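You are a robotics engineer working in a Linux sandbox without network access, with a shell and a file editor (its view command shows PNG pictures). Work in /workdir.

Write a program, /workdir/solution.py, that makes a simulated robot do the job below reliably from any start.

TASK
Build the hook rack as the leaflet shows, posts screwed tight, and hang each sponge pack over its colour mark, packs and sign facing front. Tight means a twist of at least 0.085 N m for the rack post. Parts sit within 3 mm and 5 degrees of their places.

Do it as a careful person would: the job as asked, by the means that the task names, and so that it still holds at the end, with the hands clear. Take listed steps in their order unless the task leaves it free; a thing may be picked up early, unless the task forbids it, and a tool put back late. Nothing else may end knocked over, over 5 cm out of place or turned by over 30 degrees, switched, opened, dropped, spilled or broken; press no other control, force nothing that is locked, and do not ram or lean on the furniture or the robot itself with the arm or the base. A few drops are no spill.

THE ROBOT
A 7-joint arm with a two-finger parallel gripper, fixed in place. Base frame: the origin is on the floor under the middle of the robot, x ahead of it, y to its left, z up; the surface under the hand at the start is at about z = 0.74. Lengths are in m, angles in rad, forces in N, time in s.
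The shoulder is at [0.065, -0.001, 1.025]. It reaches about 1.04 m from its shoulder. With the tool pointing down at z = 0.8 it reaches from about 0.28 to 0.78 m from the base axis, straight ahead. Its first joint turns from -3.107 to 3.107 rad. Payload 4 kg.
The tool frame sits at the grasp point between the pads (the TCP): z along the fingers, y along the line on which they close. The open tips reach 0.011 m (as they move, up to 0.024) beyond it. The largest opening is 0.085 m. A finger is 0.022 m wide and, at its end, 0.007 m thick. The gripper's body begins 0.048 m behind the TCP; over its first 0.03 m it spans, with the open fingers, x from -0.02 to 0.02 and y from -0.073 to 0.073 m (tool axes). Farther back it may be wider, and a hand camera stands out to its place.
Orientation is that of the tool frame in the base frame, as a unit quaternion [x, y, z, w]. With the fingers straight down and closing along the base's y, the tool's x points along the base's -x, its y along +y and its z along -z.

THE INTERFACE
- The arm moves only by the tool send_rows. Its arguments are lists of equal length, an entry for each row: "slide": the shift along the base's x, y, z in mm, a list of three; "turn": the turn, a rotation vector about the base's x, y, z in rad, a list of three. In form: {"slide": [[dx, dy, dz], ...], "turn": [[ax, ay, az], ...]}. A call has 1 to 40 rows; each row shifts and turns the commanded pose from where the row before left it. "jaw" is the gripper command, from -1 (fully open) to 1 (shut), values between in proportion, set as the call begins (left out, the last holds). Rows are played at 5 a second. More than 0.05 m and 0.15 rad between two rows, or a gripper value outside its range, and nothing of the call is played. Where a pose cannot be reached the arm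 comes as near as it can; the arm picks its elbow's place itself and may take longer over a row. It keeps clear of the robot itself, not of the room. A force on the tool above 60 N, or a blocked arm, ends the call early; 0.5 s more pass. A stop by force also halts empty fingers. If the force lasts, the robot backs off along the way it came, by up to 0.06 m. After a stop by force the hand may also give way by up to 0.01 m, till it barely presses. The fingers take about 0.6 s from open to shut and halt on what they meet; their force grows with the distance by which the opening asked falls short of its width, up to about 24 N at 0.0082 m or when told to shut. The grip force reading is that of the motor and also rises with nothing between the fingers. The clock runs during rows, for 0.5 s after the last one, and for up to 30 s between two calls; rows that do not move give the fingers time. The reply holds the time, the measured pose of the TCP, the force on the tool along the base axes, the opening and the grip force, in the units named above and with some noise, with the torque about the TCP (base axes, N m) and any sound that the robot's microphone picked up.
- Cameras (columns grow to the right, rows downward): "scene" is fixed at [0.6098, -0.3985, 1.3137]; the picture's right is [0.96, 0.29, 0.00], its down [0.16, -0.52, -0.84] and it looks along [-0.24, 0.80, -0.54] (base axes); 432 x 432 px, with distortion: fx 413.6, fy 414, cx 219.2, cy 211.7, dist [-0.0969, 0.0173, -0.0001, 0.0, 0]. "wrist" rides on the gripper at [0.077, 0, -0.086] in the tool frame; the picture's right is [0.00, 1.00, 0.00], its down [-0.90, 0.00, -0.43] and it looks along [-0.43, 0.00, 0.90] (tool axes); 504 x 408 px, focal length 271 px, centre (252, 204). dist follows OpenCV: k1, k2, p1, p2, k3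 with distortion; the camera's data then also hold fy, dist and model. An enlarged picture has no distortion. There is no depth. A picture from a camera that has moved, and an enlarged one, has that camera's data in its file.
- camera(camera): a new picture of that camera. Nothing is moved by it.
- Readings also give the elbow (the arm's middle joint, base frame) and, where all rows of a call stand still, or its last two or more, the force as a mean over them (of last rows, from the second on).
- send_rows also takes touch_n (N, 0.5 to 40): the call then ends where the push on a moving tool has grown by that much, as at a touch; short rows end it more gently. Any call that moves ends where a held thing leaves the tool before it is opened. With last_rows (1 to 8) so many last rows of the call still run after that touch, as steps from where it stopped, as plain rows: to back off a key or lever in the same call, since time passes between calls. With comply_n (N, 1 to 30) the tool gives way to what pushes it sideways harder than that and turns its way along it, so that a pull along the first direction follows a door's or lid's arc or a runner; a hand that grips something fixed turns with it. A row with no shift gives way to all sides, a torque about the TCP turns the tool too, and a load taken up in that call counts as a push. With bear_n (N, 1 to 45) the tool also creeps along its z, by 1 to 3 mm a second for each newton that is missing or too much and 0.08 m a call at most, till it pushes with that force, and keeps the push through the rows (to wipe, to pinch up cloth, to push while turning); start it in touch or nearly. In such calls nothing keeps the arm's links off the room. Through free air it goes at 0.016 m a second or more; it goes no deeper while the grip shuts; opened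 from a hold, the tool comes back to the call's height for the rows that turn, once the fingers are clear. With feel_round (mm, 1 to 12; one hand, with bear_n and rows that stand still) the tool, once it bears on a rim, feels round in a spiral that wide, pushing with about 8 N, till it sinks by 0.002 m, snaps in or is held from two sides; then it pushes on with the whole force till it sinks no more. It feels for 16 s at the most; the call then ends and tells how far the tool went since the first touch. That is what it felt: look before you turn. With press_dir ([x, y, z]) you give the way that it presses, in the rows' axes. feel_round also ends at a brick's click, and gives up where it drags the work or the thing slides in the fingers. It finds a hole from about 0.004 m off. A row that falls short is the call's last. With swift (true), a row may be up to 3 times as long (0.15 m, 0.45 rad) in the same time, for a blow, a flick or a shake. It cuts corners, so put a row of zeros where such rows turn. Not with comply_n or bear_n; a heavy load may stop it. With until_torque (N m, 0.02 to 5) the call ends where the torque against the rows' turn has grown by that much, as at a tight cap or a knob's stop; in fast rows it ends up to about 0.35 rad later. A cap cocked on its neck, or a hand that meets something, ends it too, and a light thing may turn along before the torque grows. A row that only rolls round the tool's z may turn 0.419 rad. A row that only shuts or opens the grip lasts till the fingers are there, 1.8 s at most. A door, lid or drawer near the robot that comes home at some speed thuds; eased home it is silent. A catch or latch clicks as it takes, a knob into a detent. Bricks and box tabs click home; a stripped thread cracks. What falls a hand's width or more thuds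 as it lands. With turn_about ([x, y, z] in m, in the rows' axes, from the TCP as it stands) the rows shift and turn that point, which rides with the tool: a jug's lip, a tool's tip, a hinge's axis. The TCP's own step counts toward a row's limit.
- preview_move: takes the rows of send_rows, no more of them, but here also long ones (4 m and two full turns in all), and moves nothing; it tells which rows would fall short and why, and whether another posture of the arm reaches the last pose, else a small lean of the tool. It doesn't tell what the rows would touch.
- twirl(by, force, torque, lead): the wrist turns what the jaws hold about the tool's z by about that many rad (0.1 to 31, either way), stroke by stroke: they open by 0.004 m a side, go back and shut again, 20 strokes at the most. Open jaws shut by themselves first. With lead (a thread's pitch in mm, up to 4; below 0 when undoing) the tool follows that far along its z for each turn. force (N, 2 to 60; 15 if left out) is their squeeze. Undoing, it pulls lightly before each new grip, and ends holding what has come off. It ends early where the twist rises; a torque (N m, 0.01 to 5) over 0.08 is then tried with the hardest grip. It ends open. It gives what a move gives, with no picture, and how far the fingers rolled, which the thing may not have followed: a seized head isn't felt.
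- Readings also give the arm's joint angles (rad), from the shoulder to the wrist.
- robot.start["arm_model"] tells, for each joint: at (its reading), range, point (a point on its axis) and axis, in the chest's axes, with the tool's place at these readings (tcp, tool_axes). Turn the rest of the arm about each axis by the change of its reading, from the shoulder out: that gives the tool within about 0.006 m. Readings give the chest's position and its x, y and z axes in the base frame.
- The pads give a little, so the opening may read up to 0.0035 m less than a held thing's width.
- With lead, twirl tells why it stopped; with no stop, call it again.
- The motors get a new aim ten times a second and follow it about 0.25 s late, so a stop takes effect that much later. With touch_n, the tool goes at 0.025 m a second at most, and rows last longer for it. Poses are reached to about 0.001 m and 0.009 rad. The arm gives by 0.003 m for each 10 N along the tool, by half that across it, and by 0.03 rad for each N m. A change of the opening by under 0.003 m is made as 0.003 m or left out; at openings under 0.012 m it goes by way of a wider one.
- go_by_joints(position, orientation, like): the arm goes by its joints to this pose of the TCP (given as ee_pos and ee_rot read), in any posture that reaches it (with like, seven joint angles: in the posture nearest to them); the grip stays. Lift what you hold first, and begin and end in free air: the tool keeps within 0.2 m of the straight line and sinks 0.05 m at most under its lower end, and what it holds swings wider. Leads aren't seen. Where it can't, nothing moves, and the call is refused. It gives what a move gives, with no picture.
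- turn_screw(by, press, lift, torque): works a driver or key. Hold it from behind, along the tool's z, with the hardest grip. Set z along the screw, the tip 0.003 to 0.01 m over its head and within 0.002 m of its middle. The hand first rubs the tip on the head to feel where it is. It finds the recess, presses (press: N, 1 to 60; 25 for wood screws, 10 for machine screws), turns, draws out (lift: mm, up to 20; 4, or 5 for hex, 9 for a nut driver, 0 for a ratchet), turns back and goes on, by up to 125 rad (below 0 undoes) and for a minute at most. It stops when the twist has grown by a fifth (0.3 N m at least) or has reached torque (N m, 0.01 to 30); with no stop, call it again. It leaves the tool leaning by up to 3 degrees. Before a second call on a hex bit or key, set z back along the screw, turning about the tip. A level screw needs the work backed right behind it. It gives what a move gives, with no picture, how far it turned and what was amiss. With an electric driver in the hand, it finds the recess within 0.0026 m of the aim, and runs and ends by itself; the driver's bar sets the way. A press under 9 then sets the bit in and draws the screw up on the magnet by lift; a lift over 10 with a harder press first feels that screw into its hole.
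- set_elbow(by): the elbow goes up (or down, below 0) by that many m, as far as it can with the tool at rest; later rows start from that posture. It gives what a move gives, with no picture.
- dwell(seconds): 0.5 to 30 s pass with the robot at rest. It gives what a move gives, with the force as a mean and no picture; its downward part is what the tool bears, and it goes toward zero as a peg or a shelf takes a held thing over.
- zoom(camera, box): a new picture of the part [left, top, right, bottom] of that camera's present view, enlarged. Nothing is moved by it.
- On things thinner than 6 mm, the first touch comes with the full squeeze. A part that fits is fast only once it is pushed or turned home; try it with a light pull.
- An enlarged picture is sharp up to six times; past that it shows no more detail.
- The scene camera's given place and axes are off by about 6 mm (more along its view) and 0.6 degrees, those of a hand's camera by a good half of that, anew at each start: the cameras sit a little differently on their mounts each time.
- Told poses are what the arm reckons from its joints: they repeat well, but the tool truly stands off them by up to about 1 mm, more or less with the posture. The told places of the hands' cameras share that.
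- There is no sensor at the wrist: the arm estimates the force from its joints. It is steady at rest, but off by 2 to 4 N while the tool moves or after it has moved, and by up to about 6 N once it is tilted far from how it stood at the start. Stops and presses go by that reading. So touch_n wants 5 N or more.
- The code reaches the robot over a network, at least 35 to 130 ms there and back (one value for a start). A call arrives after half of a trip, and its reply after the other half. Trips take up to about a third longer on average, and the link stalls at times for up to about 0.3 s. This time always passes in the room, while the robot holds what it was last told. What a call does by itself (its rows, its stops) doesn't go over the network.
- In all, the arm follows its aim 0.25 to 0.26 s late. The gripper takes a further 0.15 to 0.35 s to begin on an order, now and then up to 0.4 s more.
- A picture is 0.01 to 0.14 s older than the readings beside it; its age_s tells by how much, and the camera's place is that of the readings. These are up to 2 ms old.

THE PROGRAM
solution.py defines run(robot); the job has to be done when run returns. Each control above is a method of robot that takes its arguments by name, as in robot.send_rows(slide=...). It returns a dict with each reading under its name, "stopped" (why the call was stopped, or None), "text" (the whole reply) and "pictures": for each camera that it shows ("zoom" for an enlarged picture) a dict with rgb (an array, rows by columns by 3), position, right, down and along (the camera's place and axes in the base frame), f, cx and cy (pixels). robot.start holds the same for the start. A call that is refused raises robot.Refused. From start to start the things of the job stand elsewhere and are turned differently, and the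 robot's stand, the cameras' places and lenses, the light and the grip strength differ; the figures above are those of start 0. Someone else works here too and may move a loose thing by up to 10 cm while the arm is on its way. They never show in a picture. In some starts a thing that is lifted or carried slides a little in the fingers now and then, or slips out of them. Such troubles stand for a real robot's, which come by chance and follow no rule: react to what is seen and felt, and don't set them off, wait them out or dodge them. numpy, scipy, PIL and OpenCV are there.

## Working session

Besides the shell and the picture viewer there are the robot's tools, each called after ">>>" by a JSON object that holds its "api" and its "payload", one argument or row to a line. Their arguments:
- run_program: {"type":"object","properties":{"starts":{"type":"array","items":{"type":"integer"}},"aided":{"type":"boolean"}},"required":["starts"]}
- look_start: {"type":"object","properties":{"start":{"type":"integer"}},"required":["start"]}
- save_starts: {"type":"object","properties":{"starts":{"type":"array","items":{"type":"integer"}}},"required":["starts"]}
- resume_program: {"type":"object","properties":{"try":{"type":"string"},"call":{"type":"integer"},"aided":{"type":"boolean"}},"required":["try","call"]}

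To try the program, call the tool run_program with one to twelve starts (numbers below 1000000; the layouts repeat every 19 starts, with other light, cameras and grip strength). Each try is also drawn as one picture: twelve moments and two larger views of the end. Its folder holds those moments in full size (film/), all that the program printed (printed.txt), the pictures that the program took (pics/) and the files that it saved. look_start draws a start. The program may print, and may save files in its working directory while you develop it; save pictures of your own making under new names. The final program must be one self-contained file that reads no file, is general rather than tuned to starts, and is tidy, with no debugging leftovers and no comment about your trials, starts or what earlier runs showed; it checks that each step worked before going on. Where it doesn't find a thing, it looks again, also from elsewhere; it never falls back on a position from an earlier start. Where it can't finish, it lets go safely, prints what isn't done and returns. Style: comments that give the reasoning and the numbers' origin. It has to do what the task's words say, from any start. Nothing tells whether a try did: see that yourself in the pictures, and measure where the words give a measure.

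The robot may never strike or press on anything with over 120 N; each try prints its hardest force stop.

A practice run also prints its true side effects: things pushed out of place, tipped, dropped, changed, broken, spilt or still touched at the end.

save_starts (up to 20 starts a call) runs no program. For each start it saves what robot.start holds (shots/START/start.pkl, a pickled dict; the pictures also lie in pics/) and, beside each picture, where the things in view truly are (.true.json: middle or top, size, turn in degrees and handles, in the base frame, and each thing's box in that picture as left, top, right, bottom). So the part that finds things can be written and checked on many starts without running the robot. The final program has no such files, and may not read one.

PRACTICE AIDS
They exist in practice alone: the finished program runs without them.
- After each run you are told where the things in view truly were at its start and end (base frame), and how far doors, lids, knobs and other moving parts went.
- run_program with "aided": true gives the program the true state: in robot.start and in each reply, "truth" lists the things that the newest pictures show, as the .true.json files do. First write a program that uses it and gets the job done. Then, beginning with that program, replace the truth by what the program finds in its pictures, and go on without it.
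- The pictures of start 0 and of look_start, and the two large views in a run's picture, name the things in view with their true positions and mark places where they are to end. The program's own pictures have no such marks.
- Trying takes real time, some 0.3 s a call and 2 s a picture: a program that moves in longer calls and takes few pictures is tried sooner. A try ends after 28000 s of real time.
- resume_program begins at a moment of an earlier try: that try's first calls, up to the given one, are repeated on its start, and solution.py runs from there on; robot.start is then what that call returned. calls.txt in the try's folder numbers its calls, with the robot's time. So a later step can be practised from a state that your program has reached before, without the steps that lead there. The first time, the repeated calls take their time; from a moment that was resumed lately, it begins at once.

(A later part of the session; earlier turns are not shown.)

```bash
cd /workdir && cat src/f_arm.py; cat tools/brief.sh
```

```text
# ---------------------------------------------------------------- moving the arm

def tool_axes(yaw, pitch=0.0):
    """Fingers down with the camera on the side of yaw; pitch tips the fingers toward that side."""
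    return (turn(Z * yaw) @ turn(-Y * pitch))[:3, :3] @ np.diag([1.0, -1.0, -1.0])


def tool_yaw(T):
    """The tool's turn about the vertical, whatever its lean."""
    return np.arctan2(T[1, 0] + T[0, 1], T[0, 0] - T[1, 1])


def glide(a, b, speed, spin=None, bow=np.zeros(3)):
    """One pose a row from a to b, easing in and out. speed is the peak in mm a row.

    spin is the turn about the vertical, for when it isn't to go the short way round. bow is how
    far the way's middle lies off the straight line.
    """
    spin = wrap(tool_yaw(b) - tool_yaw(a)) if spin is None else spin
    lean = rotvec(inv(a) @ turn(-Z * spin) @ b)
    way = b[:3, 3] - a[:3, 3]
    # A row may turn 0.15 rad; the easing's peak is 1.5 times its mean.
    n = int(1.5 * max(np.linalg.norm(way + 2 * bow) / speed, (abs(spin) + np.linalg.norm(lean)) / 0.14)) + 1
    shares = [t * t * (3 - 2 * t) for t in np.arange(1, n + 1) / n]
    return [pose(a[:3, 3] + s * way + 4 * s * (1 - s) * bow, (turn(Z * spin * s) @ a @ turn(lean * s))[:3, :3])
            for s in shares]


LEAST_BACK = 30  # the hand starts and ends a grip at least this far back along its fingers


class Arm:
    """The robot's controls in terms of tool poses."""

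    def __init__(self, robot):
        self.robot = robot
        self.note(robot.start)
        model = robot.start["arm_model"]
        joints = 1000 * (np.array(model["point"]) + robot.start["chest position"])
        self.shoulder = np.array([*joints[0, :2], joints[1, 2]])
        self.upper, self.fore, self.wrist = (np.linalg.norm(a - b) for a, b in (
            (joints[1], joints[3]), (joints[3], joints[5]), (joints[5], self.tool[:3, 3])))
        self.mount = np.eye(4)  # how the wrist camera truly sits, seen from where it is told to
        self.whole = View(robot.start["pictures"]["wrist"])
        self.size = np.array(self.whole.rgb.shape[1::-1])
        self.lens = inv(self.tool) @ self.whole.told

    def note(self, reply):
        self.reply = reply
        self.tool = pose(1000 * np.array(reply["ee_pos"]), Rotation.from_quat(reply["ee_rot"]).as_matrix())
        self.opening = 1000 * reply["grip_width"]
        self.force = np.array(reply["contact_force"])
        return reply["stopped"]

    def azimuth(self, T):
        return bearing(T[:3, 3] - self.wrist * T[:3, 2] - self.shoulder)

    def posture(self, T):
        """The wrist's distance from the shoulder, and the last three joints' angles with the elbow on top."""
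        x, z = T[:3, 0], T[:3, 2]
        span = T[:3, 3] - self.wrist * z - self.shoulder
        d = np.linalg.norm(span)
        out, aside = span / d, heading(bearing(span) + np.pi / 2)
        along = min((d * d + self.fore ** 2 - self.upper ** 2) / (2 * d * self.fore), 1)
        forearm = along * out - np.sqrt(max(1 - along ** 2, 0)) * cross(out, aside)
        hinge = unit(cross(forearm, z))
        return (d, np.arctan2(-z @ aside, z @ cross(aside, forearm)), angle_between(forearm, z),
                np.arctan2(x @ hinge, x @ cross(z, hinge)))

    def cramped(self, T):
        """By how much a pose is too near the robot to be easy; 50 mm nearer still it can't be reached."""
        wrist, tcp = T[:3, 3] - self.wrist * T[:3, 2] - self.shoulder, T[:2, 3] - self.shoulder[:2]
        return max(0, 370 - np.linalg.norm(wrist), 230 - np.linalg.norm(tcp))

    def strain(self, T):
        """0 for an easy pose, more near the joints' limits, infinite out of reach."""
        (d, twist, bend, roll), cramped = self.posture(T), self.cramped(T)
        # The wrist bends by 2.04 at most, and flips over if it is led past straight.
        if not (cramped < 50 and d < self.upper + self.fore - 12 and 0.25 < bend < 1.9 and abs(twist) < 2.1):
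            return np.inf
        # A straight elbow makes the joints whirl; the last joint stops at 3.05.
        return (max(cramped, d - 690) / 30 + max(0, 0.5 - bend) * 4 + max(0, bend - 1.6) * 3
                + max(0, abs(twist) - 1.3) * 2 + max(0, abs(roll) - 2.3) * 1.5)

    def can_follow(self, poses):
        """Whether all are within reach, without winding up the last joint. The elbow lends it a little."""
        rolls = np.unwrap([self.reply["joint angles"][6], *(self.posture(T)[3] for T in poses)])
        return all(self.strain(T) < np.inf for T in poses) and abs(rolls[-1]) < 3.25 and np.abs(rolls).max() < 3.5

    def raise_elbow(self):
        """The elbow drifts sideways as the hand turns, until some joint meets its limit."""
        if abs(self.reply["joint angles"][2]) > 0.7 and abs(self.posture(self.tool)[3]) < 2.8:
            t, q, T = self.reply['time_s'], self.reply['joint angles'], self.tool  #DBG
            self.note(self.robot.set_elbow(by=0.3))
            LOG('elbow', round(self.reply['time_s'] - t, 1), q, self.reply['joint angles'], (self.tool - T)[:3, 3])

    @property
    def flipped(self):
        _, _, elbow, _, twist, bend, _ = self.reply["joint angles"]
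        return abs(elbow) > 2.2 or abs(twist) > 2.4 or bend < 0

    def play(self, poses, rest=2, **options):
        """Go through the poses, one a row, then rest for some rows. Tells why it was stopped."""
        poses = [self.tool, *poses]
        poses += poses[-1:] * rest
        slides = [(b[:3, 3] - a[:3, 3]).tolist() for a, b in zip(poses, poses[1:])]
        turns = [rotvec(b @ inv(a)).tolist() for a, b in zip(poses, poses[1:])]
        for i in range(0, len(slides), 40):
            stopped = self.note(self.robot.send_rows(slide=slides[i:i + 40], turn=turns[i:i + 40], **options))
            if stopped:
                LOG('stopped', self.tool[:3, 3], self.force, self.opening, stopped[:90], self.reply.get('sound'))
                return stopped
        return None

    def move(self, goal, speed=20, **options):
        return self.play(glide(self.tool, goal, speed), **options)

    def jaws(self, opening):
        self.play([], rest=1, jaw=float(np.clip(1 - opening / 42.5, -1, 1)))

    def view(self, picture):
        view = View(picture, self.mount, opening=self.opening)
        view.tool = view.told @ inv(self.lens)
        KEEP(view, picture)
        return view

    def zoom(self, low, high):
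        return self.robot.zoom(camera="wrist", box=np.round([*low, *high]).astype(int).tolist())["pictures"]["zoom"]

    def picture(self):
        return self.view(self.robot.camera(camera="wrist")["pictures"]["wrist"])

    def close_up(self, points):
        """A picture enlarged to frame the points."""
        self.whole.told = self.tool @ self.lens
        self.whole.remount(self.mount)
        pixels = np.clip(self.whole.project(points)[0], 0, self.size)
        half = self.size / 2 * np.clip(((np.ptp(pixels, axis=0) + 24) / self.size).max(), 0.25, 1)
        middle = np.clip((pixels.min(0) + pixels.max(0)) / 2, half, self.size - half)
        return self.view(self.zoom(middle - half, middle + half))

    def mosaic(self):
        """The whole view twice as fine, put together from its enlarged quarters."""
        half = self.size / 2
        tiles = [[self.zoom(half * (i, j), half * (i + 1, j + 1)) for i in (0, 1)] for j in (0, 1)]
        return self.view(dict(tiles[0][0], rgb=stitch(*(tile["rgb"] for row in tiles for tile in row))))

    def viewpoint(self, eye, yaw, pitch):
        """The tool pose that puts the camera at a place: further out if that is too near, leant if it is too far."""
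        T = pose(axes=tool_axes(yaw, pitch * DEG))
        T, out = pose(eye - (T @ self.lens)[:3, 3]) @ T, pose(10 * heading(bearing(eye - self.shoulder)))
        while self.cramped(T):
            T = out @ T
        return self.within_reach(T, (T @ self.lens)[:3, 3])

    def within_reach(self, T, about):
        """The pose, leant in or out about a point as far as the arm needs to reach it with ease."""
        axis = np.cross(heading(bearing(about - self.shoulder)), Z)
        leans = sorted(range(-20, 45, 4), key=abs)
        return min((turn(axis * lean * DEG, about) @ T for lean in leans), key=lambda P: max(self.strain(P), 0.3))

    def drawn_back(self, T, by):
        """The pose drawn back along the fingers by that much, or as far as the arm's reach allows."""
        poses = [T @ shift(z=-back) for back in np.linspace(by, LEAST_BACK, 5)]
        return min(poses, key=lambda P: max(self.strain(P), 0.8))

    def unwind(self):
        """Go high over the table by the joints, into the plain posture with the elbow up."""
        self.move(shift(z=max(0, 1090 - self.tool[2, 3])) @ self.tool, 40)
        azimuth = self.azimuth(self.tool)
        for radius in (430, 560):
            T = pose(self.shoulder + radius * heading(azimuth) + 65 * Z, tool_axes(azimuth, 15 * DEG))
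            try:
                return self.note(self.robot.go_by_joints(position=(T[:3, 3] / 1000).tolist(),
                                                         orientation=Rotation.from_matrix(T[:3, :3]).as_quat().tolist(),
                                                         like=[float(azimuth), 0.0, 0.0, 1.8, 0.0, 1.0, 0.0]))
            except self.robot.Refused:  # further out the joints have more room
                self.move(pose(150 * heading(azimuth)) @ self.tool, 40)
                self.raise_elbow()
        raise Trouble("the arm can't find back to its plain posture")
#!/bin/bash
# brief.sh RUN : troubles, injections and the worst checks of each start
for d in /workdir/runs/$1_*; do echo "== $(basename $d)"; grep -E "TROUBLE|INJECT|flipped|missed|Error|TRUE" $d/log.txt | sed "/TRUE/!s/^\(.\{100\}\).*/\1/"
grep CHECK $d/log.txt | sed 's/.*CHECK //' | awk '{n=$1; if($2!~/^\[/) n=substr($1,1,1) $2; printf "%s %s/%s ", n, $(NF-2), $(NF-1)} END{print ""}'; done
```

```bash
cd /workdir && cat src/g_scene.py
```

```text
# ---------------------------------------------------------------- what is where

def resting(shape, about_x=0, about_y=0):
    """The shape turned by these degrees, with its lowest point at height 0."""
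    R = turn(Y * about_y * DEG) @ turn(X * about_x * DEG)
    return shift(z=-apply(R, shape.corners)[:, 2].min()) @ R


class Grip:
    """A way to hold a part: the tool's pose in the part's frame.

    The fingertips end depth beyond the point and come along down, but for a lean (in degrees) about
    the line on which they close. They open by play on each side first. Not every grip will do for
    fitting the part. To reach a thin part far out, the hand may take it askew, tipped toward one
    pad: the part rights itself between the pads as they close.
    """

    def __init__(self, point, closing, down, lean, width, depth, cost, fits, play, skew):
        approach = turn(closing * lean * DEG)[:3, :3] @ down
        self.tool = pose(point + approach * (depth - fingertip(width)), frame(approach, closing))
        self.take = self.tool @ turn(X * skew * DEG, Z * (fingertip(width) - 8))
        self.width, self.gap, self.fits = width, width + 2 * play, fits
        self.cost = cost + abs(lean) / 40 + abs(skew) / 10 + (8 - play) / 6


def grips(point, closing, leans, width, depth, cost=0.0, fits=True, skews=(0,), down=-Z):
    """Grips with the camera on either side, and with ample or little room for the fingers."""
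    return [Grip(np.array(point), side * closing, down, side * lean, width, depth, cost, fits, play, skew)
            for lean in leans for side in (1, -1) for play in (8, 4) for skew in skews]


def either(*angles):
    return sorted({*angles, *(-a for a in angles)})


class Kind:
    """A kind of part.

    rests lists the ways in which it may lie, the usual ones first, each with the turn about the
    vertical after which its edges look the same. spins are the turns about its own z that make no
    difference to the job. sure is the least share of edges that a clear view of it confirms. back is
    how far from a grip the fingertips are well above the whole part. front gives points of its
    printed face that are pale and points that are coloured; on its back they aren't both. glint is a
    shape with the edges that show best from afar. leans are the turns about x and y (in degrees) near
    which it may be found after it has dropped onto something. props are the turns about x at which
    it is let go when no grip can stand it up at once: it then leans on a post, or topples on.
    """

    def __init__(self, name, shape, rests, sure, back=0, holds=(), spins=(0,), front=None, glint=None,
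                 leans=(), props=()):
        self.name, self.shape, self.rests, self.sure, self.back = name, shape, rests, sure, back
        self.holds, self.spins, self.front, self.glint = holds, spins, front, glint or shape
        self.leans = [resting(shape, *angles) for angles in leans]
        self.props = [shift(z=3) @ resting(shape, angle) for angle in props]  # the lower finger needs room
        self.middle = (shape.corners.min(0) + shape.corners.max(0)) / 2

    @cached_property
    def grips(self):
        """Those of the holds in which the open hand stays clear of the part itself."""
        return [grip for grip in self.holds
                if hand(round(grip.gap)).distance(apply(inv(grip.take), self.shape.cloud)).min() > 1.5]


HALF, FULL = np.pi, 2 * np.pi
# A post can be screwed in only if it is held from above. Leaning grips, near its centre of mass,
# serve to stand it up or to fetch it from afar.
POSTS = Kind("post", POST, [(resting(POST), 0), (resting(POST, 94), FULL)], 0.33, 75,
             grips((0, 0, 96), X, [0], 14, 0)
             + grips((0, 0, 100), X, either(30, 45), 14, 10, 0.5, False)
             + grips((0, 0, 55), X, either(40, 50, 60, 75), 14, 2, 0, False)
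             + grips((0, 0, 55), X, either(90, 105, 120, 135), 14, 5, 0, False)
             + [g for z in (32, 80, 100) for g in grips((0, 0, z), X, either(60, 90, 120, 140), 14, 4, 2, False)],
             spins=np.arange(24) * 15 * DEG, leans=[(x, 0) for x in (15, 30, 50, 70, 82, 104, 115)],
             glint=Shape([rod((0, 0, 0), (0, 0, 14), 15), rod((0, 0, 14), (0, 0, SHOULDER), 5),
                          rod((0, 0, SHOULDER), (0, 0, POST_HEIGHT), 3.2)], step=1))
# Bar and sign are held off their middle, toward the camera, so that it sees one of the rings.
# A bar that lies on its side is fitted with the hand level. One on its back is toppled on its side.
BARS = Kind("bar", BAR, [(resting(BAR), HALF), (resting(BAR, 90), FULL), (resting(BAR, 180), HALF)], 0.6, 45,
            [g for x in (-42, 42) for g in grips((x, 0, 3), Y, [0], 6, 0)
             + grips((x, 0, 6), Y, either(0, 15, 30), 6, 0, 0.2, skews=either(0, 7, 14)) if g.tool[0, 0] * x > 0]
            + [g for x in (-35, 35) for g in grips((x, 0, 9), Z, either(25, 35), 18, 0, 1, down=Y)
               + grips((x, -3, 9), Z, either(45, 55), 18, 0, 1, down=Y)
               + grips((x, 0, 5), Y, either(0, 15), 6, 0, 1, False, down=Z)],
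            spins=(0, HALF), leans=list(itertools.product((0, 90), (4, 9, 16, 28))), props=[125])
# A sign that lies flat is taken by a ring, short of the ring's middle so that the lower finger stays
# off the table as the sign is propped up. At 50 degrees it needs a friction of 0.35 not to slide.
SIGNS = Kind("sign", SIGN, [(resting(SIGN), HALF), (resting(SIGN, 101), FULL)], 0.6, 50,
             [g for x, cost in ((-42, 0), (42, 0), (-85, 1.5), (85, 1.5))
              for g in grips((x, 0, 22 + 8 * cost), Y, either(0, 15, 30), 4, 0, cost, skews=either(0, 7, 14))
              if g.tool[0, 0] * x > 0]
             + [g for side in (-1, 1) for down in (Y, -Y)
                for g in grips((side * 130.5, 0, 9), Z, [0], 18, -1, 1, False, down=down)
                + grips((side * 127, 0, 9), Z, either(15), 18, -2.6, 1.5, False, down=down)],
             front=([(x, -2, 28) for x in (-98, -82, 82, 98)], [(x, -2, 40) for x in (-62, -55, 55, 62)]),
             leans=[(x, 0) for x in (20, 40, 60, 80)] + list(itertools.product((0, 95), (4, 10, 20))),
             props=either(50))
PACKS = Kind("pack", PACK, [(resting(PACK), HALF), (resting(PACK, 90), FULL), (resting(PACK, 0, 90), FULL)], 0.5, 58,
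             grips((0, 0, 54), X, either(0, 5, 10, 15, 30, 45, 60), 44, 6)
             + grips((0, 0, 32), X, either(75, 90, 110, 130), 44, 6, 1, False, either(0, 15))
             + [g for z in (18, 38) for g in grips((0, 0, z), X, either(30, 45, 60, 80, 100, 125, 150, 180), 44, 2, 1.5, False)]
             + grips((0, 0, 35), Y, either(0, 30, 45, 60, 90, 110, 130), 30, 6, 1, False, either(0, 15)),
             front=([(x, -15, z) for x in (-11, 11) for z in (37, 42)],
                    [(x, -15, z) for x in (-3, 3) for z in (17, 20)]),
             leans=[(a, 0) for a in (22, 45, 68, 112, 135)] + [(0, a) for a in (22, 45, 68, 112)]
             + list(itertools.product((25, 90), (-55, -25, 25, 55))))
# A hook is held across its saddle, with the fingertips short of its rod. In a tight spot it is
# fetched by the rod, which the hand can come at from all round.
HOOKS = Kind("hook", HOOK, [(resting(HOOK, *angles), FULL) for angles in ((4, 0), (0, 90), (0, -90), (-9, 180))],
             0.44, 45,
             grips((0, 0, ROD_Z), Y, either(0, 15, 30, 45, 60), 12.6, -4.7)
             + [g for x in (-10, 10) for g in grips((x, 0, ROD_Z), Y, either(0, 15), 12.6, -4.7, 0.6)]
             + grips((0, 0, 2), Y, either(90), 12.6, 3, 0, False)
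             + grips((0, 0, ROD_Z), Y, either(120, 135), 12.6, -3.8, 0, False)
             + grips((0, 0, -5), X, either(0, 20), 16, 6, 1, False)
             + [g for roll in (*either(0, 20, 70, 90, 110, 160), 180) for y in (-24, -42) for lean in either(0, 20, 40)
                for g in grips((0, y, ROD_Z), turn(Y * roll * DEG)[:3, 0], [lean], 3.5, 2.5 - abs(lean) / 8, 1.2, False,
                               down=-turn(Y * roll * DEG)[:3, 2])],
             leans=list(itertools.product((-35, 35), (0, 90, -90, 180))) + [(0, a) for a in either(45, 135)])
HOLDERS = Kind("holder", HOLDER, [(resting(HOLDER), FULL)], 0.5)
STOCK = ((SIGNS, 1), (BARS, 1), (PACKS, 3), (POSTS, 2), (HOLDERS, 1), (HOOKS, 3))


class Thing:
    """A part with its pose, and how well the last pictures of it matched."""

    def __init__(self, kind, T, score=1.0):
        self.kind, self.pose, self.score = kind, T, score
        self.colour, self.faced = None, not kind.front  # faced: whether its front is told from its back
        self.snags = 0  # how often no grip was found for it; its like go first, which may make room

    @property
    def middle(self):
        return apply(self.pose, self.kind.middle)

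    @property
    def solid(self):
        return self.kind.shape.moved(self.pose)

    def overlaps(self, other):
        """Whether the two would have to pass through each other. Unlike parts may nest closely."""
        near = 0.5 if other.kind is self.kind else -1.5
        return (other.solid.distance(apply(self.pose, self.kind.shape.cloud[::3])) < near).mean() > 0.12

    def same_as(self, other):
        return other.kind is self.kind and np.abs(apply(other.pose - self.pose, self.kind.shape.corners)).max() < 6

    def settled(self, steps):
        """The pose in which it would come to rest on the table and on some level boxes."""
        T, shape = self.pose, self.kind.shape
        for _ in range(2):
            points, middle = apply(T, np.vstack([shape.corners, shape.cloud[::7]])), apply(T, self.kind.middle)
            ground = np.max([np.where((np.abs(apply(inv(P), points)) < half)[:, :2].all(1), P[2, 3] + half[2], TABLE)
                             for P, half, _ in steps], axis=0)
            # As low as it can sink, tilting a little, with no point under the ground.
            rise = np.column_stack([np.ones(len(points)), np.cross(points - middle, Z)[:, :2]])
            lift, *tilt = linprog([1, 0, 0], -rise, points[:, 2] - ground,
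                                  bounds=[(None, None), (-0.15, 0.15), (-0.15, 0.15)]).x
            T = shift(z=lift) @ turn((*tilt, 0), middle) @ T
        return T

    def remeasured(self, views, others, closely=False, leaning=False):
        """The part as these views show it.

        From afar only a hook is taken to lean on things, unless told. A close look also tries the part
        further along its length, since a long part's edges match nearly as well when it has been shifted.
        """
        free = 6 if closely or leaning or self.kind is HOOKS else 1
        length = np.eye(3)[np.ptp(self.kind.shape.corners, axis=0).argmax()]
        guesses = [self.pose @ pose(d * length) for d in ((0, -6, 6, -12, 12) if closely else (0,))]
        if closely and self.kind is BARS:  # only its shallow notches tell which way up it is
            guesses += [T @ turn(Y * HALF, BARS.middle) for T in guesses]
        return Thing(self.kind, *best_fit(self.kind.shape, guesses, views, (3, 3, free, free, free, 3),
                                          (6, 3, 1.5, 0.7)[not leaning:], others, jolts=25 * closely))

    def read_print(self, views, others):
        """Turn the pose so that the print is on its front, if the views make that plain."""
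        evidence = 0.0
        for view, side in itertools.product(views, (1, -1)):
            points = apply(self.pose, np.array(self.kind.front) * [1, side, 1])
            squarely = -side * self.pose[:3, 1] @ unit(view.eye - self.middle)
            if squarely > 0.25 and view.shows(points.reshape(-1, 3), others).all():
                rgb = view.colours(points) + 1
                pale, coloured = (1 - rgb.min(2) / rgb.max(2)).mean(1)
                evidence += side * squarely * np.clip(0.65 - pale / coloured, -0.35, 0.35)
        self.faced = abs(evidence) > 0.08  # a square view of one face is worth 0.35
        if self.faced and evidence < 0:
            self.pose = self.pose @ turn(Z * HALF)


def best_views(views, thing, others=None):
    """The five finest of the views that show most of a thing."""
    cloud = thing.kind.shape.cloud
    points = apply(thing.pose, cloud[np.linspace(0, len(cloud) - 1, 40).astype(int)])
    return sorted((v for v in views if v.shows(points, others).mean() > 0.45),
                  key=lambda v: np.linalg.norm(v.eye - thing.middle) / v.focal)[:5]


def hue(views, points, others=None):
    """The most strongly coloured of what the points show, as a direction that shade and glare don't change."""
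    rgb = np.vstack([view.colours(points[None])[0][view.shows(points, others)] for view in views])
    rgb = rgb[np.argsort(np.ptp(rgb, axis=1))[len(rgb) // 2:]]
    return unit(np.median(unit(rgb - rgb.mean(1, keepdims=True)), axis=0))


class Scene:
    """Everything known about the table."""

    def __init__(self, base):
        self.base, self.adrift = base, False  # adrift: the base has moved since it was measured
        self.leaflet = None
        self.loose, self.fitted = [], {}
        self.clutter = np.zeros((0, 3))
        self.strangers = np.zeros((0, 3))  # the clutter as it was when all parts were known, so none was among it
        self.table_colour = None
        self.ground = np.zeros((0, 2))  # the outline of what is surely table
        self.mirages = []  # matches from afar that a close look didn't bear out

    def things(self, without=None):
        return [t for t in [*self.loose, *self.fitted.values()] if t is not without]

    def missing(self, kind):
        return dict(STOCK)[kind] - sum(t.kind is kind for t in self.things())

    @property
    def complete(self):
        return not any(self.missing(kind) for kind, _ in STOCK if kind.holds)

    def neighbour(self, points, within, without):
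        """The loose part that lies nearest to the points, if one is within that distance."""
        parts = [(t.solid.distance(points).min(), t) for t in self.loose if t.kind.holds and t is not without]
        return min([(within, None), *parts], key=lambda part: part[0])[1]

    def shapes(self, without=None):
        return ([(BASE, self.base)] + [(LEAFLET, self.leaflet)] * (self.leaflet is not None)
                + [(t.kind.shape, t.pose) for t in self.things(without)])

    def others(self, without=None):
        """All that may hide a thing."""
        return Shape([solid for shape, T in self.shapes(without) for solid in shape.moved(T).solids])

    def obstacles(self, without=None):
        return np.vstack([self.clutter] + [apply(T, shape.cloud) for shape, T in self.shapes(without)])

    def possible(self, thing):
        """A match that reaches well into the table or the base is a false one."""
        points = apply(thing.pose, thing.kind.shape.cloud[::3])
        plate = Shape(BASE.solids[:1]).moved(self.base)
        return points[:, 2].min() > TABLE - 5 and plate.distance(points).min() > -4.5

    def note_ground(self, bare):
        """Note what is surely table. The floor may look the same, so bare points count only in the
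        rectangle that the standing things span; the leaflet stands square to the table's edges."""
        standing = [thing.solid for thing in self.loose if thing.score > 1.2 * thing.kind.sure]
        corners = np.vstack([s.corners for s in [*standing, BASE.moved(self.base), LEAFLET.moved(self.leaflet)]])
        corners = corners[corners[:, 2] < TABLE + 6]
        spanned, square = apply(inv(self.leaflet), corners)[:, :2], apply(inv(self.leaflet), bare)[:, :2]
        within = ((square > spanned.min(0) - 10) & (square < spanned.max(0) + 10)).all(1)
        ground = np.vstack([self.ground, corners[:, :2], bare[within, :2]])
        self.ground = ground[ConvexHull(ground).vertices]

    def on_table(self, points):
        """Which points are surely over the table."""
        sides = ConvexHull(self.ground).equations
        return (points[..., :2] @ sides[:, :2].T + sides[:, 2]).max(-1) < 0

    def move_rack(self, base):
        for thing in self.fitted.values():
            thing.pose = base @ inv(self.base) @ thing.pose
        self.base = base

    def remeasure_rack(self, views, slack):
        """Move the base, and all that is fitted to it, to where the views show them."""
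        parts = [solid for thing in self.fitted.values() for solid in thing.solid.moved(inv(self.base)).solids]
        rack = Shape(BASE.solids + parts, BASE.drawn, 3)
        others = sum((thing.solid for thing in self.loose), LEAFLET.moved(self.leaflet))
        base, score = fit(rack, self.base, views, (slack, slack, 0.1, 0.01, 0.01, slack / 4),
                          (2 * slack, 1.5, 0.7, 0.5), others)
        LOG('rack', apply(inv(self.base), base[:3, 3]), round(rotvec(base @ inv(self.base))[2] / DEG, 2), round(score, 2))
        self.adrift = score < 0.35  # a true match is about twice as good
        if self.adrift:
            raise Trouble("the rack isn't where it was")
        self.move_rack(base)

    def field(self, views, middle, half, step=2.5):
        """What the views show of a patch of the table, without the things that are known."""
        field = Field(views, middle, half, self.table_colour, step)
        for shape, T in self.shapes():
            field.explain(shape, T, flat=shape in (BASE, HOLDER))
        return field

    def take_stock(self, views, middle, half, leaning=False):
        """Check the loose parts that the views show, and search them for the ones that are missing."""
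        for thing in list(self.loose):
            others = self.others(thing)
            near = best_views(views, thing, others)
            if len(near) > 1:
                now = thing.remeasured(near, others, leaning=leaning)
                thing.pose, thing.score = now.pose, now.score
                if now.score < 0.7 * thing.kind.sure:
                    self.loose.remove(thing)
        field = self.field(views, middle, half)

        def guesses(kind, count):
            yield from ((poses, False) for poses in self.guesses(field, kind, count))
            if leaning:  # its angle is then known only roughly, which a coarser grid forgives
                coarse = self.field(views, middle, half, 2.5 if kind is HOOKS else 4)
                yield [T for lean in kind.leans for T in coarse.search(kind.glint, lean, count + 3)], True

        for kind, _ in STOCK:
            missing = self.missing(kind)
            if kind is HOOKS and missing > 0:
                field.ignore_wider(26)  # a hook's saddle is 22 mm at most
            for thing in self.identify(views, kind, missing, guesses(kind, missing)) if missing > 0 else []:
                if kind is PACKS:
                    thing.colour = hue(best_views(views, thing), apply(thing.pose, PACK.cloud[::5]))
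                self.loose.append(thing)
                field.explain(kind.shape, thing.pose, flat=kind is HOLDERS)
        LOG('stock', *[f'{t.kind.name}{t.middle[0]:.0f},{t.middle[1]:.0f},{t.middle[2]:.0f}:{t.score:.2f}' for t in self.loose])
        return field

    def new_heaps(self):
        """The places of the three largest unknown things that haven't always been there."""
        points = self.clutter[cKDTree(self.strangers).query(self.clutter, distance_upper_bound=20)[0] > 20]
        points, heaps = points[LEAFLET.distance(apply(inv(self.leaflet), points)) > 45], []
        while len(points) > 10 and len(heaps) < 3:
            heaps.append(points[cKDTree(points).query_ball_point(points, 30, return_length=True).argmax()])
            points = points[np.linalg.norm(points - heaps[-1], axis=1) > 120]
        return heaps

    def guesses(self, field, kind, count):
        """Lists of poses at which parts of a kind may lie, the likeliest list first."""
        holders = [thing for thing in self.loose if thing.kind is HOLDERS]
        for holder in holders if kind is HOOKS else []:
            yield [holder.pose @ shift(x, 0, RAIL) @ turn(X * 3 * DEG) for x in range(-55, 56, 5)]
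        # A part that slipped just as it was fitted may hang in the rack, if not in its place.
        if kind is HOOKS and "bar" in self.fitted:
            yield [self.base @ shift(x, BAR_Y, BAR_Z + NOTCH_FLOOR + 1.5) @ turn(Z * spin) @ turn(X * HOOK_SAG)
                   for x in range(-105, 106, 7) for spin in (0, HALF)]
        for hook in (thing for thing in self.fitted.values() if thing.kind is HOOKS and kind is PACKS):
            yield [pose(apply(hook.pose, (0, y, ROD_Z - 3)) - HOLE_Z * Z, self.base[:3, :3]) @ turn(Z * yaw * DEG)
                   for y in range(-56, -19, 6) for yaw in either(0, 15, 30)]
        if kind is SIGNS and "bar" in self.fitted:  # or it lies across the hooks
            yield [T for angle in (50, 70, 90, 110) for T in field.search(SIGN, shift(z=HOOKS_Z) @ resting(SIGN, angle), 4)]
        # The plate and the holder's foot are of one height.
        steps = BASE.moved(self.base).solids[:1] + [holder.solid.solids[0] for holder in holders]
        for height, (rest, period) in itertools.product((0, PLATE), kind.rests):
            poses = field.search(kind.glint if period == FULL else kind.shape, shift(z=height) @ rest, count + 8, period)
            # From afar, one end may pass for the other.
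            poses += [turn(Z * HALF, apply(T, kind.middle)) @ T for T in poses[:count + 2] if period == FULL]
            settled = [Thing(kind, T).settled(steps) for T in poses]
            yield poses + [S for S, T in zip(settled, poses) if abs(apply(S - T, kind.middle)[2]) > 2]

    def identify(self, views, kind, count, guesses):
        """The best matches of a kind that show in two views and don't share their place with anything."""
        others, taken = self.others(), self.things()

        def measured(things, **how):
            seen = [(thing, best_views(views, thing, others)) for thing in things]
            return [thing.remeasured(near, others, **how) for thing, near in seen if len(near) > 1]

        def distinct(things, most):
            best = []
            for thing in sorted(things, key=lambda t: -t.score):
                if (len(best) < most and self.possible(thing) and not any(map(thing.same_as, self.mirages))
                        and not any(map(thing.overlaps, best + taken))):
                    best.append(thing)
            return best

        found = []
        for poses, leaning in guesses:
            found = distinct(found + measured([Thing(kind, T) for T in poses], leaning=leaning), count + 3)
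            if sum(t.score > kind.sure for t in found) >= count:
                return found[:count]
        return [t for t in distinct(measured(found, closely=True), count) if t.score > 0.75 * kind.sure]


def clearance(points, shape, T):
    """How far a shape at a pose stays from the points and from the table, up to 40 mm."""
    points = apply(inv(T), points)
    points = points[((points > shape.corners.min(0) - 40) & (points < shape.corners.max(0) + 40)).all(1)]
    above = apply(T, shape.corners)[:, 2].min() - TABLE
    return min(40, above, shape.distance(points).min() if len(points) else 40)
```

```bash
cd /workdir && grep -H TRUE runs/*/log.txt | sed 's/runs.//; s/.log.txt//' | tail -24; ls runs | tail -30; cat tools/ed.py; du -sh runs; df -h . | tail -1
```

```text
017_start0:[550] TRUE bar[-1,35,142]y0t2 hook[69,7,136]y0t6 hook[-71,6,136]y0t6 hook[-1,7,136]y0t6 pack[-70,2,97]y1t1 pack[-1,2,97]y2t1 pack[69,3,97]y3t1 sign[0,34,177]y0t2 post[125,35,91]y-8t0 post[-126,34,91]y-112t0
017_start1:[481] TRUE bar[0,34,141]y-180t1 hook[0,5,136]y0t5 hook[70,6,136]y0t5 hook[-70,5,136]y0t5 pack[-70,1,98]y1t1 pack[-1,1,98]y-1t1 pack[70,2,98]y1t1 sign[0,34,176]y0t1 post[-125,34,91]y2t0 post[125,35,91]y172t0
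017_start16:[437] TRUE bar[-1,35,141]y-180t1 hook[-1,6,136]y0t5 hook[-71,6,136]y0t5 hook[69,5,136]y0t5 pack[-71,4,98]y0t1 pack[-1,2,98]y0t1 pack[69,2,98]y-1t1 sign[0,34,176]y0t1 post[-125,36,91]y19t0 post[125,34,91]y15t0
017_start5:[387] TRUE bar[0,34,142]y0t3 hook[-70,6,136]y0t6 hook[0,6,136]y0t6 hook[70,6,136]y0t6 pack[-70,4,97]y0t1 pack[0,2,97]y0t1 pack[70,2,97]y0t1 sign[0,34,177]y0t3 post[-125,36,91]y-161t0 post[125,34,91]y-138t0
017_start6:[456] TRUE bar[1,35,142]y0t3 hook[71,5,136]y0t6 hook[1,6,136]y0t6 hook[-69,6,136]y0t6 pack[-69,2,97]y0t1 pack[1,2,97]y1t1 pack[71,1,97]y-1t1 sign[1,34,177]y0t3 post[125,35,91]y-52t0 post[-124,35,91]y-18t0
018_start5:[391] TRUE bar[0,35,142]y0t2 hook[-70,6,136]y0t6 hook[0,6,136]y0t6 hook[70,6,136]y0t6 pack[-70,4,97]y0t1 pack[0,2,97]y0t1 pack[70,2,97]y0t1 sign[0,34,177]y0t2 post[-125,36,91]y-161t0 post[125,34,91]y-138t0
019_start10:[685] TRUE bar[0,35,141]y0t1 hook[-1,6,136]y0t5 hook[-71,7,136]y0t5 hook[69,6,136]y0t5 pack[-71,2,98]y0t1 pack[0,1,98]y0t1 pack[70,3,98]y-1t1 sign[0,35,176]y0t1 post[-125,36,91]y5t0 post[125,35,91]y136t0
019_start2:[413] TRUE bar[0,35,141]y0t2 hook[0,6,136]y0t5 hook[71,5,136]y0t5 hook[-70,7,136]y0t5 pack[-71,2,97]y0t1 pack[0,3,98]y0t1 pack[71,3,98]y0t1 sign[0,35,176]y0t2 post[125,35,91]y167t0 post[-125,36,91]y3t0
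019_start4:[525] TRUE bar[146,-205,9]y-154t0 hook[247,-67,31]y35t3 hook[284,-41,31]y35t3 hook[321,-16,31]y35t3 pack[-150,-184,45]y0t0 pack[-233,-37,45]y12t0 pack[-140,-255,45]y24t0 sign[68,-126,26]y15t0 post[-7,94,79]y-127t0 post[-239,24,10]y39t94
019_start7:[407] TRUE bar[0,35,142]y0t3 hook[0,6,136]y0t6 hook[70,5,136]y0t6 hook[-70,6,136]y0t6 pack[-69,1,97]y0t1 pack[1,2,97]y0t1 pack[70,2,97]y0t1 sign[0,33,177]y0t3 post[-124,35,91]y-153t0 post[125,34,91]y-178t0
019_start8:[237] TRUE bar[170,-200,9]y179t0 hook[217,-98,31]y3t3 hook[262,-96,31]y3t3 hook[307,-94,31]y3t3 pack[-198,-21,45]y-21t0 pack[-233,39,45]y-11t0 pack[-197,-158,45]y1t0 sign[-22,-144,26]y4t0 post[125,34,91]y-168t0 post[-125,35,91]y-179t0
019_start9:[1270] TRUE bar[0,35,142]y-180t4 hook[71,6,135]y0t7 hook[1,6,135]y0t7 hook[-70,6,135]y0t7 pack[-70,3,96]y0t1 pack[1,2,97]y0t0 pack[72,-92,45]y-3t40 sign[45,-111,27]y-3t7 post[-124,36,91]y-167t0 post[126,34,91]y-113t0
020_start11:[174] TRUE bar[-30,-181,9]y2t0 hook[190,-184,31]y16t3 hook[232,-172,31]y16t3 hook[275,-159,31]y16t3 pack[-212,-51,45]y33t0 pack[-264,45,45]y21t0 pack[-236,-138,45]y22t0 sign[-30,-116,26]y172t0 post[188,63,10]y160t94 post[383,69,10]y-63t94
020_start12:[780] TRUE bar[-1,35,141]y0t0 hook[-237,-103,-733]y50t170 hook[-70,5,137]y0t3 hook[0,6,137]y0t3 pack[-244,-63,45]y-11t0 pack[-187,137,45]y20t0 pack[-191,-215,45]y29t0 sign[15,-109,26]y3t0 post[125,35,91]y42t0 post[-125,34,91]y-116t0
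020_start13:[155] TRUE bar[94,-206,9]y7t0 hook[211,-124,31]y4t3 hook[256,-122,31]y4t3 hook[302,-118,31]y4t3 pack[-223,-69,45]y139t0 pack[-229,97,45]y-15t0 pack[-163,-220,45]y19t0 sign[-79,-125,26]y-173t0 post[174,-81,10]y141t94 post[-126,36,91]y-127t0
020_start15:[1066] TRUE bar[-1,36,141]y1t0 hook[0,6,137]y1t3 hook[-70,6,137]y1t3 hook[70,8,137]y1t3 pack[10,-82,45]y-180t0 pack[-242,75,45]y141t0 pack[-216,-152,45]y-14t0 sign[-39,-162,7]y-4t101 post[-125,34,91]y76t0 post[125,37,91]y-156t0
020_start18:[735] TRUE bar[0,35,142]y0t4 hook[69,7,135]y0t7 hook[-70,7,135]y0t7 hook[-1,6,135]y0t7 pack[-70,3,96]y0t0 pack[0,-15,94]y0t3 pack[-208,-232,45]y23t0 sign[33,-103,26]y-6t0 post[125,34,91]y-44t0 post[-125,36,91]y157t0
020_start8:[476] TRUE bar[0,36,141]y0t0 hook[-70,7,137]y0t3 hook[-78,2,18]y-171t90 hook[-70,9,19]y-34t90 pack[-198,-21,45]y-21t0 pack[-233,39,45]y-11t0 pack[-197,-158,45]y1t0 sign[-16,-173,7]y9t101 post[126,35,91]y-166t0 post[-125,36,91]y-115t0
021_start2:[654] TRUE bar[0,35,142]y0t4 hook[1,6,135]y0t8 hook[70,6,135]y0t8 hook[-70,7,135]y0t8 pack[-70,-9,95]y-29t2 pack[0,0,96]y0t1 pack[71,0,96]y-1t1 sign[-126,-91,20]y-97t90 post[125,35,91]y167t0 post[-125,36,91]y3t0
014_start16
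014_start3
015_start0
015_start14
015_start3
016_start0
016_start1
016_start16
016_start17
016_start5
017_start0
017_start1
017_start16
017_start17
017_start5
017_start6
018_start5
019_start10
019_start2
019_start4
019_start7
019_start8
019_start9
020_start11
020_start12
020_start13
020_start15
020_start18
020_start8
021_start2
def sub(f,a,b,n=1):
    f='/workdir/'+f; s=open(f).read(); assert s.count(a)>=1,(f,a); open(f,'w').write(s.replace(a,b,n))
def between(f,a,b,new):
    f='/workdir/'+f; s=open(f).read(); i=s.index(a); j=s.index(b,i); open(f,'w').write(s[:i]+new+s[j:])
4.4G	runs
/dev/vda        252G  5.8G   76G   8% /
```

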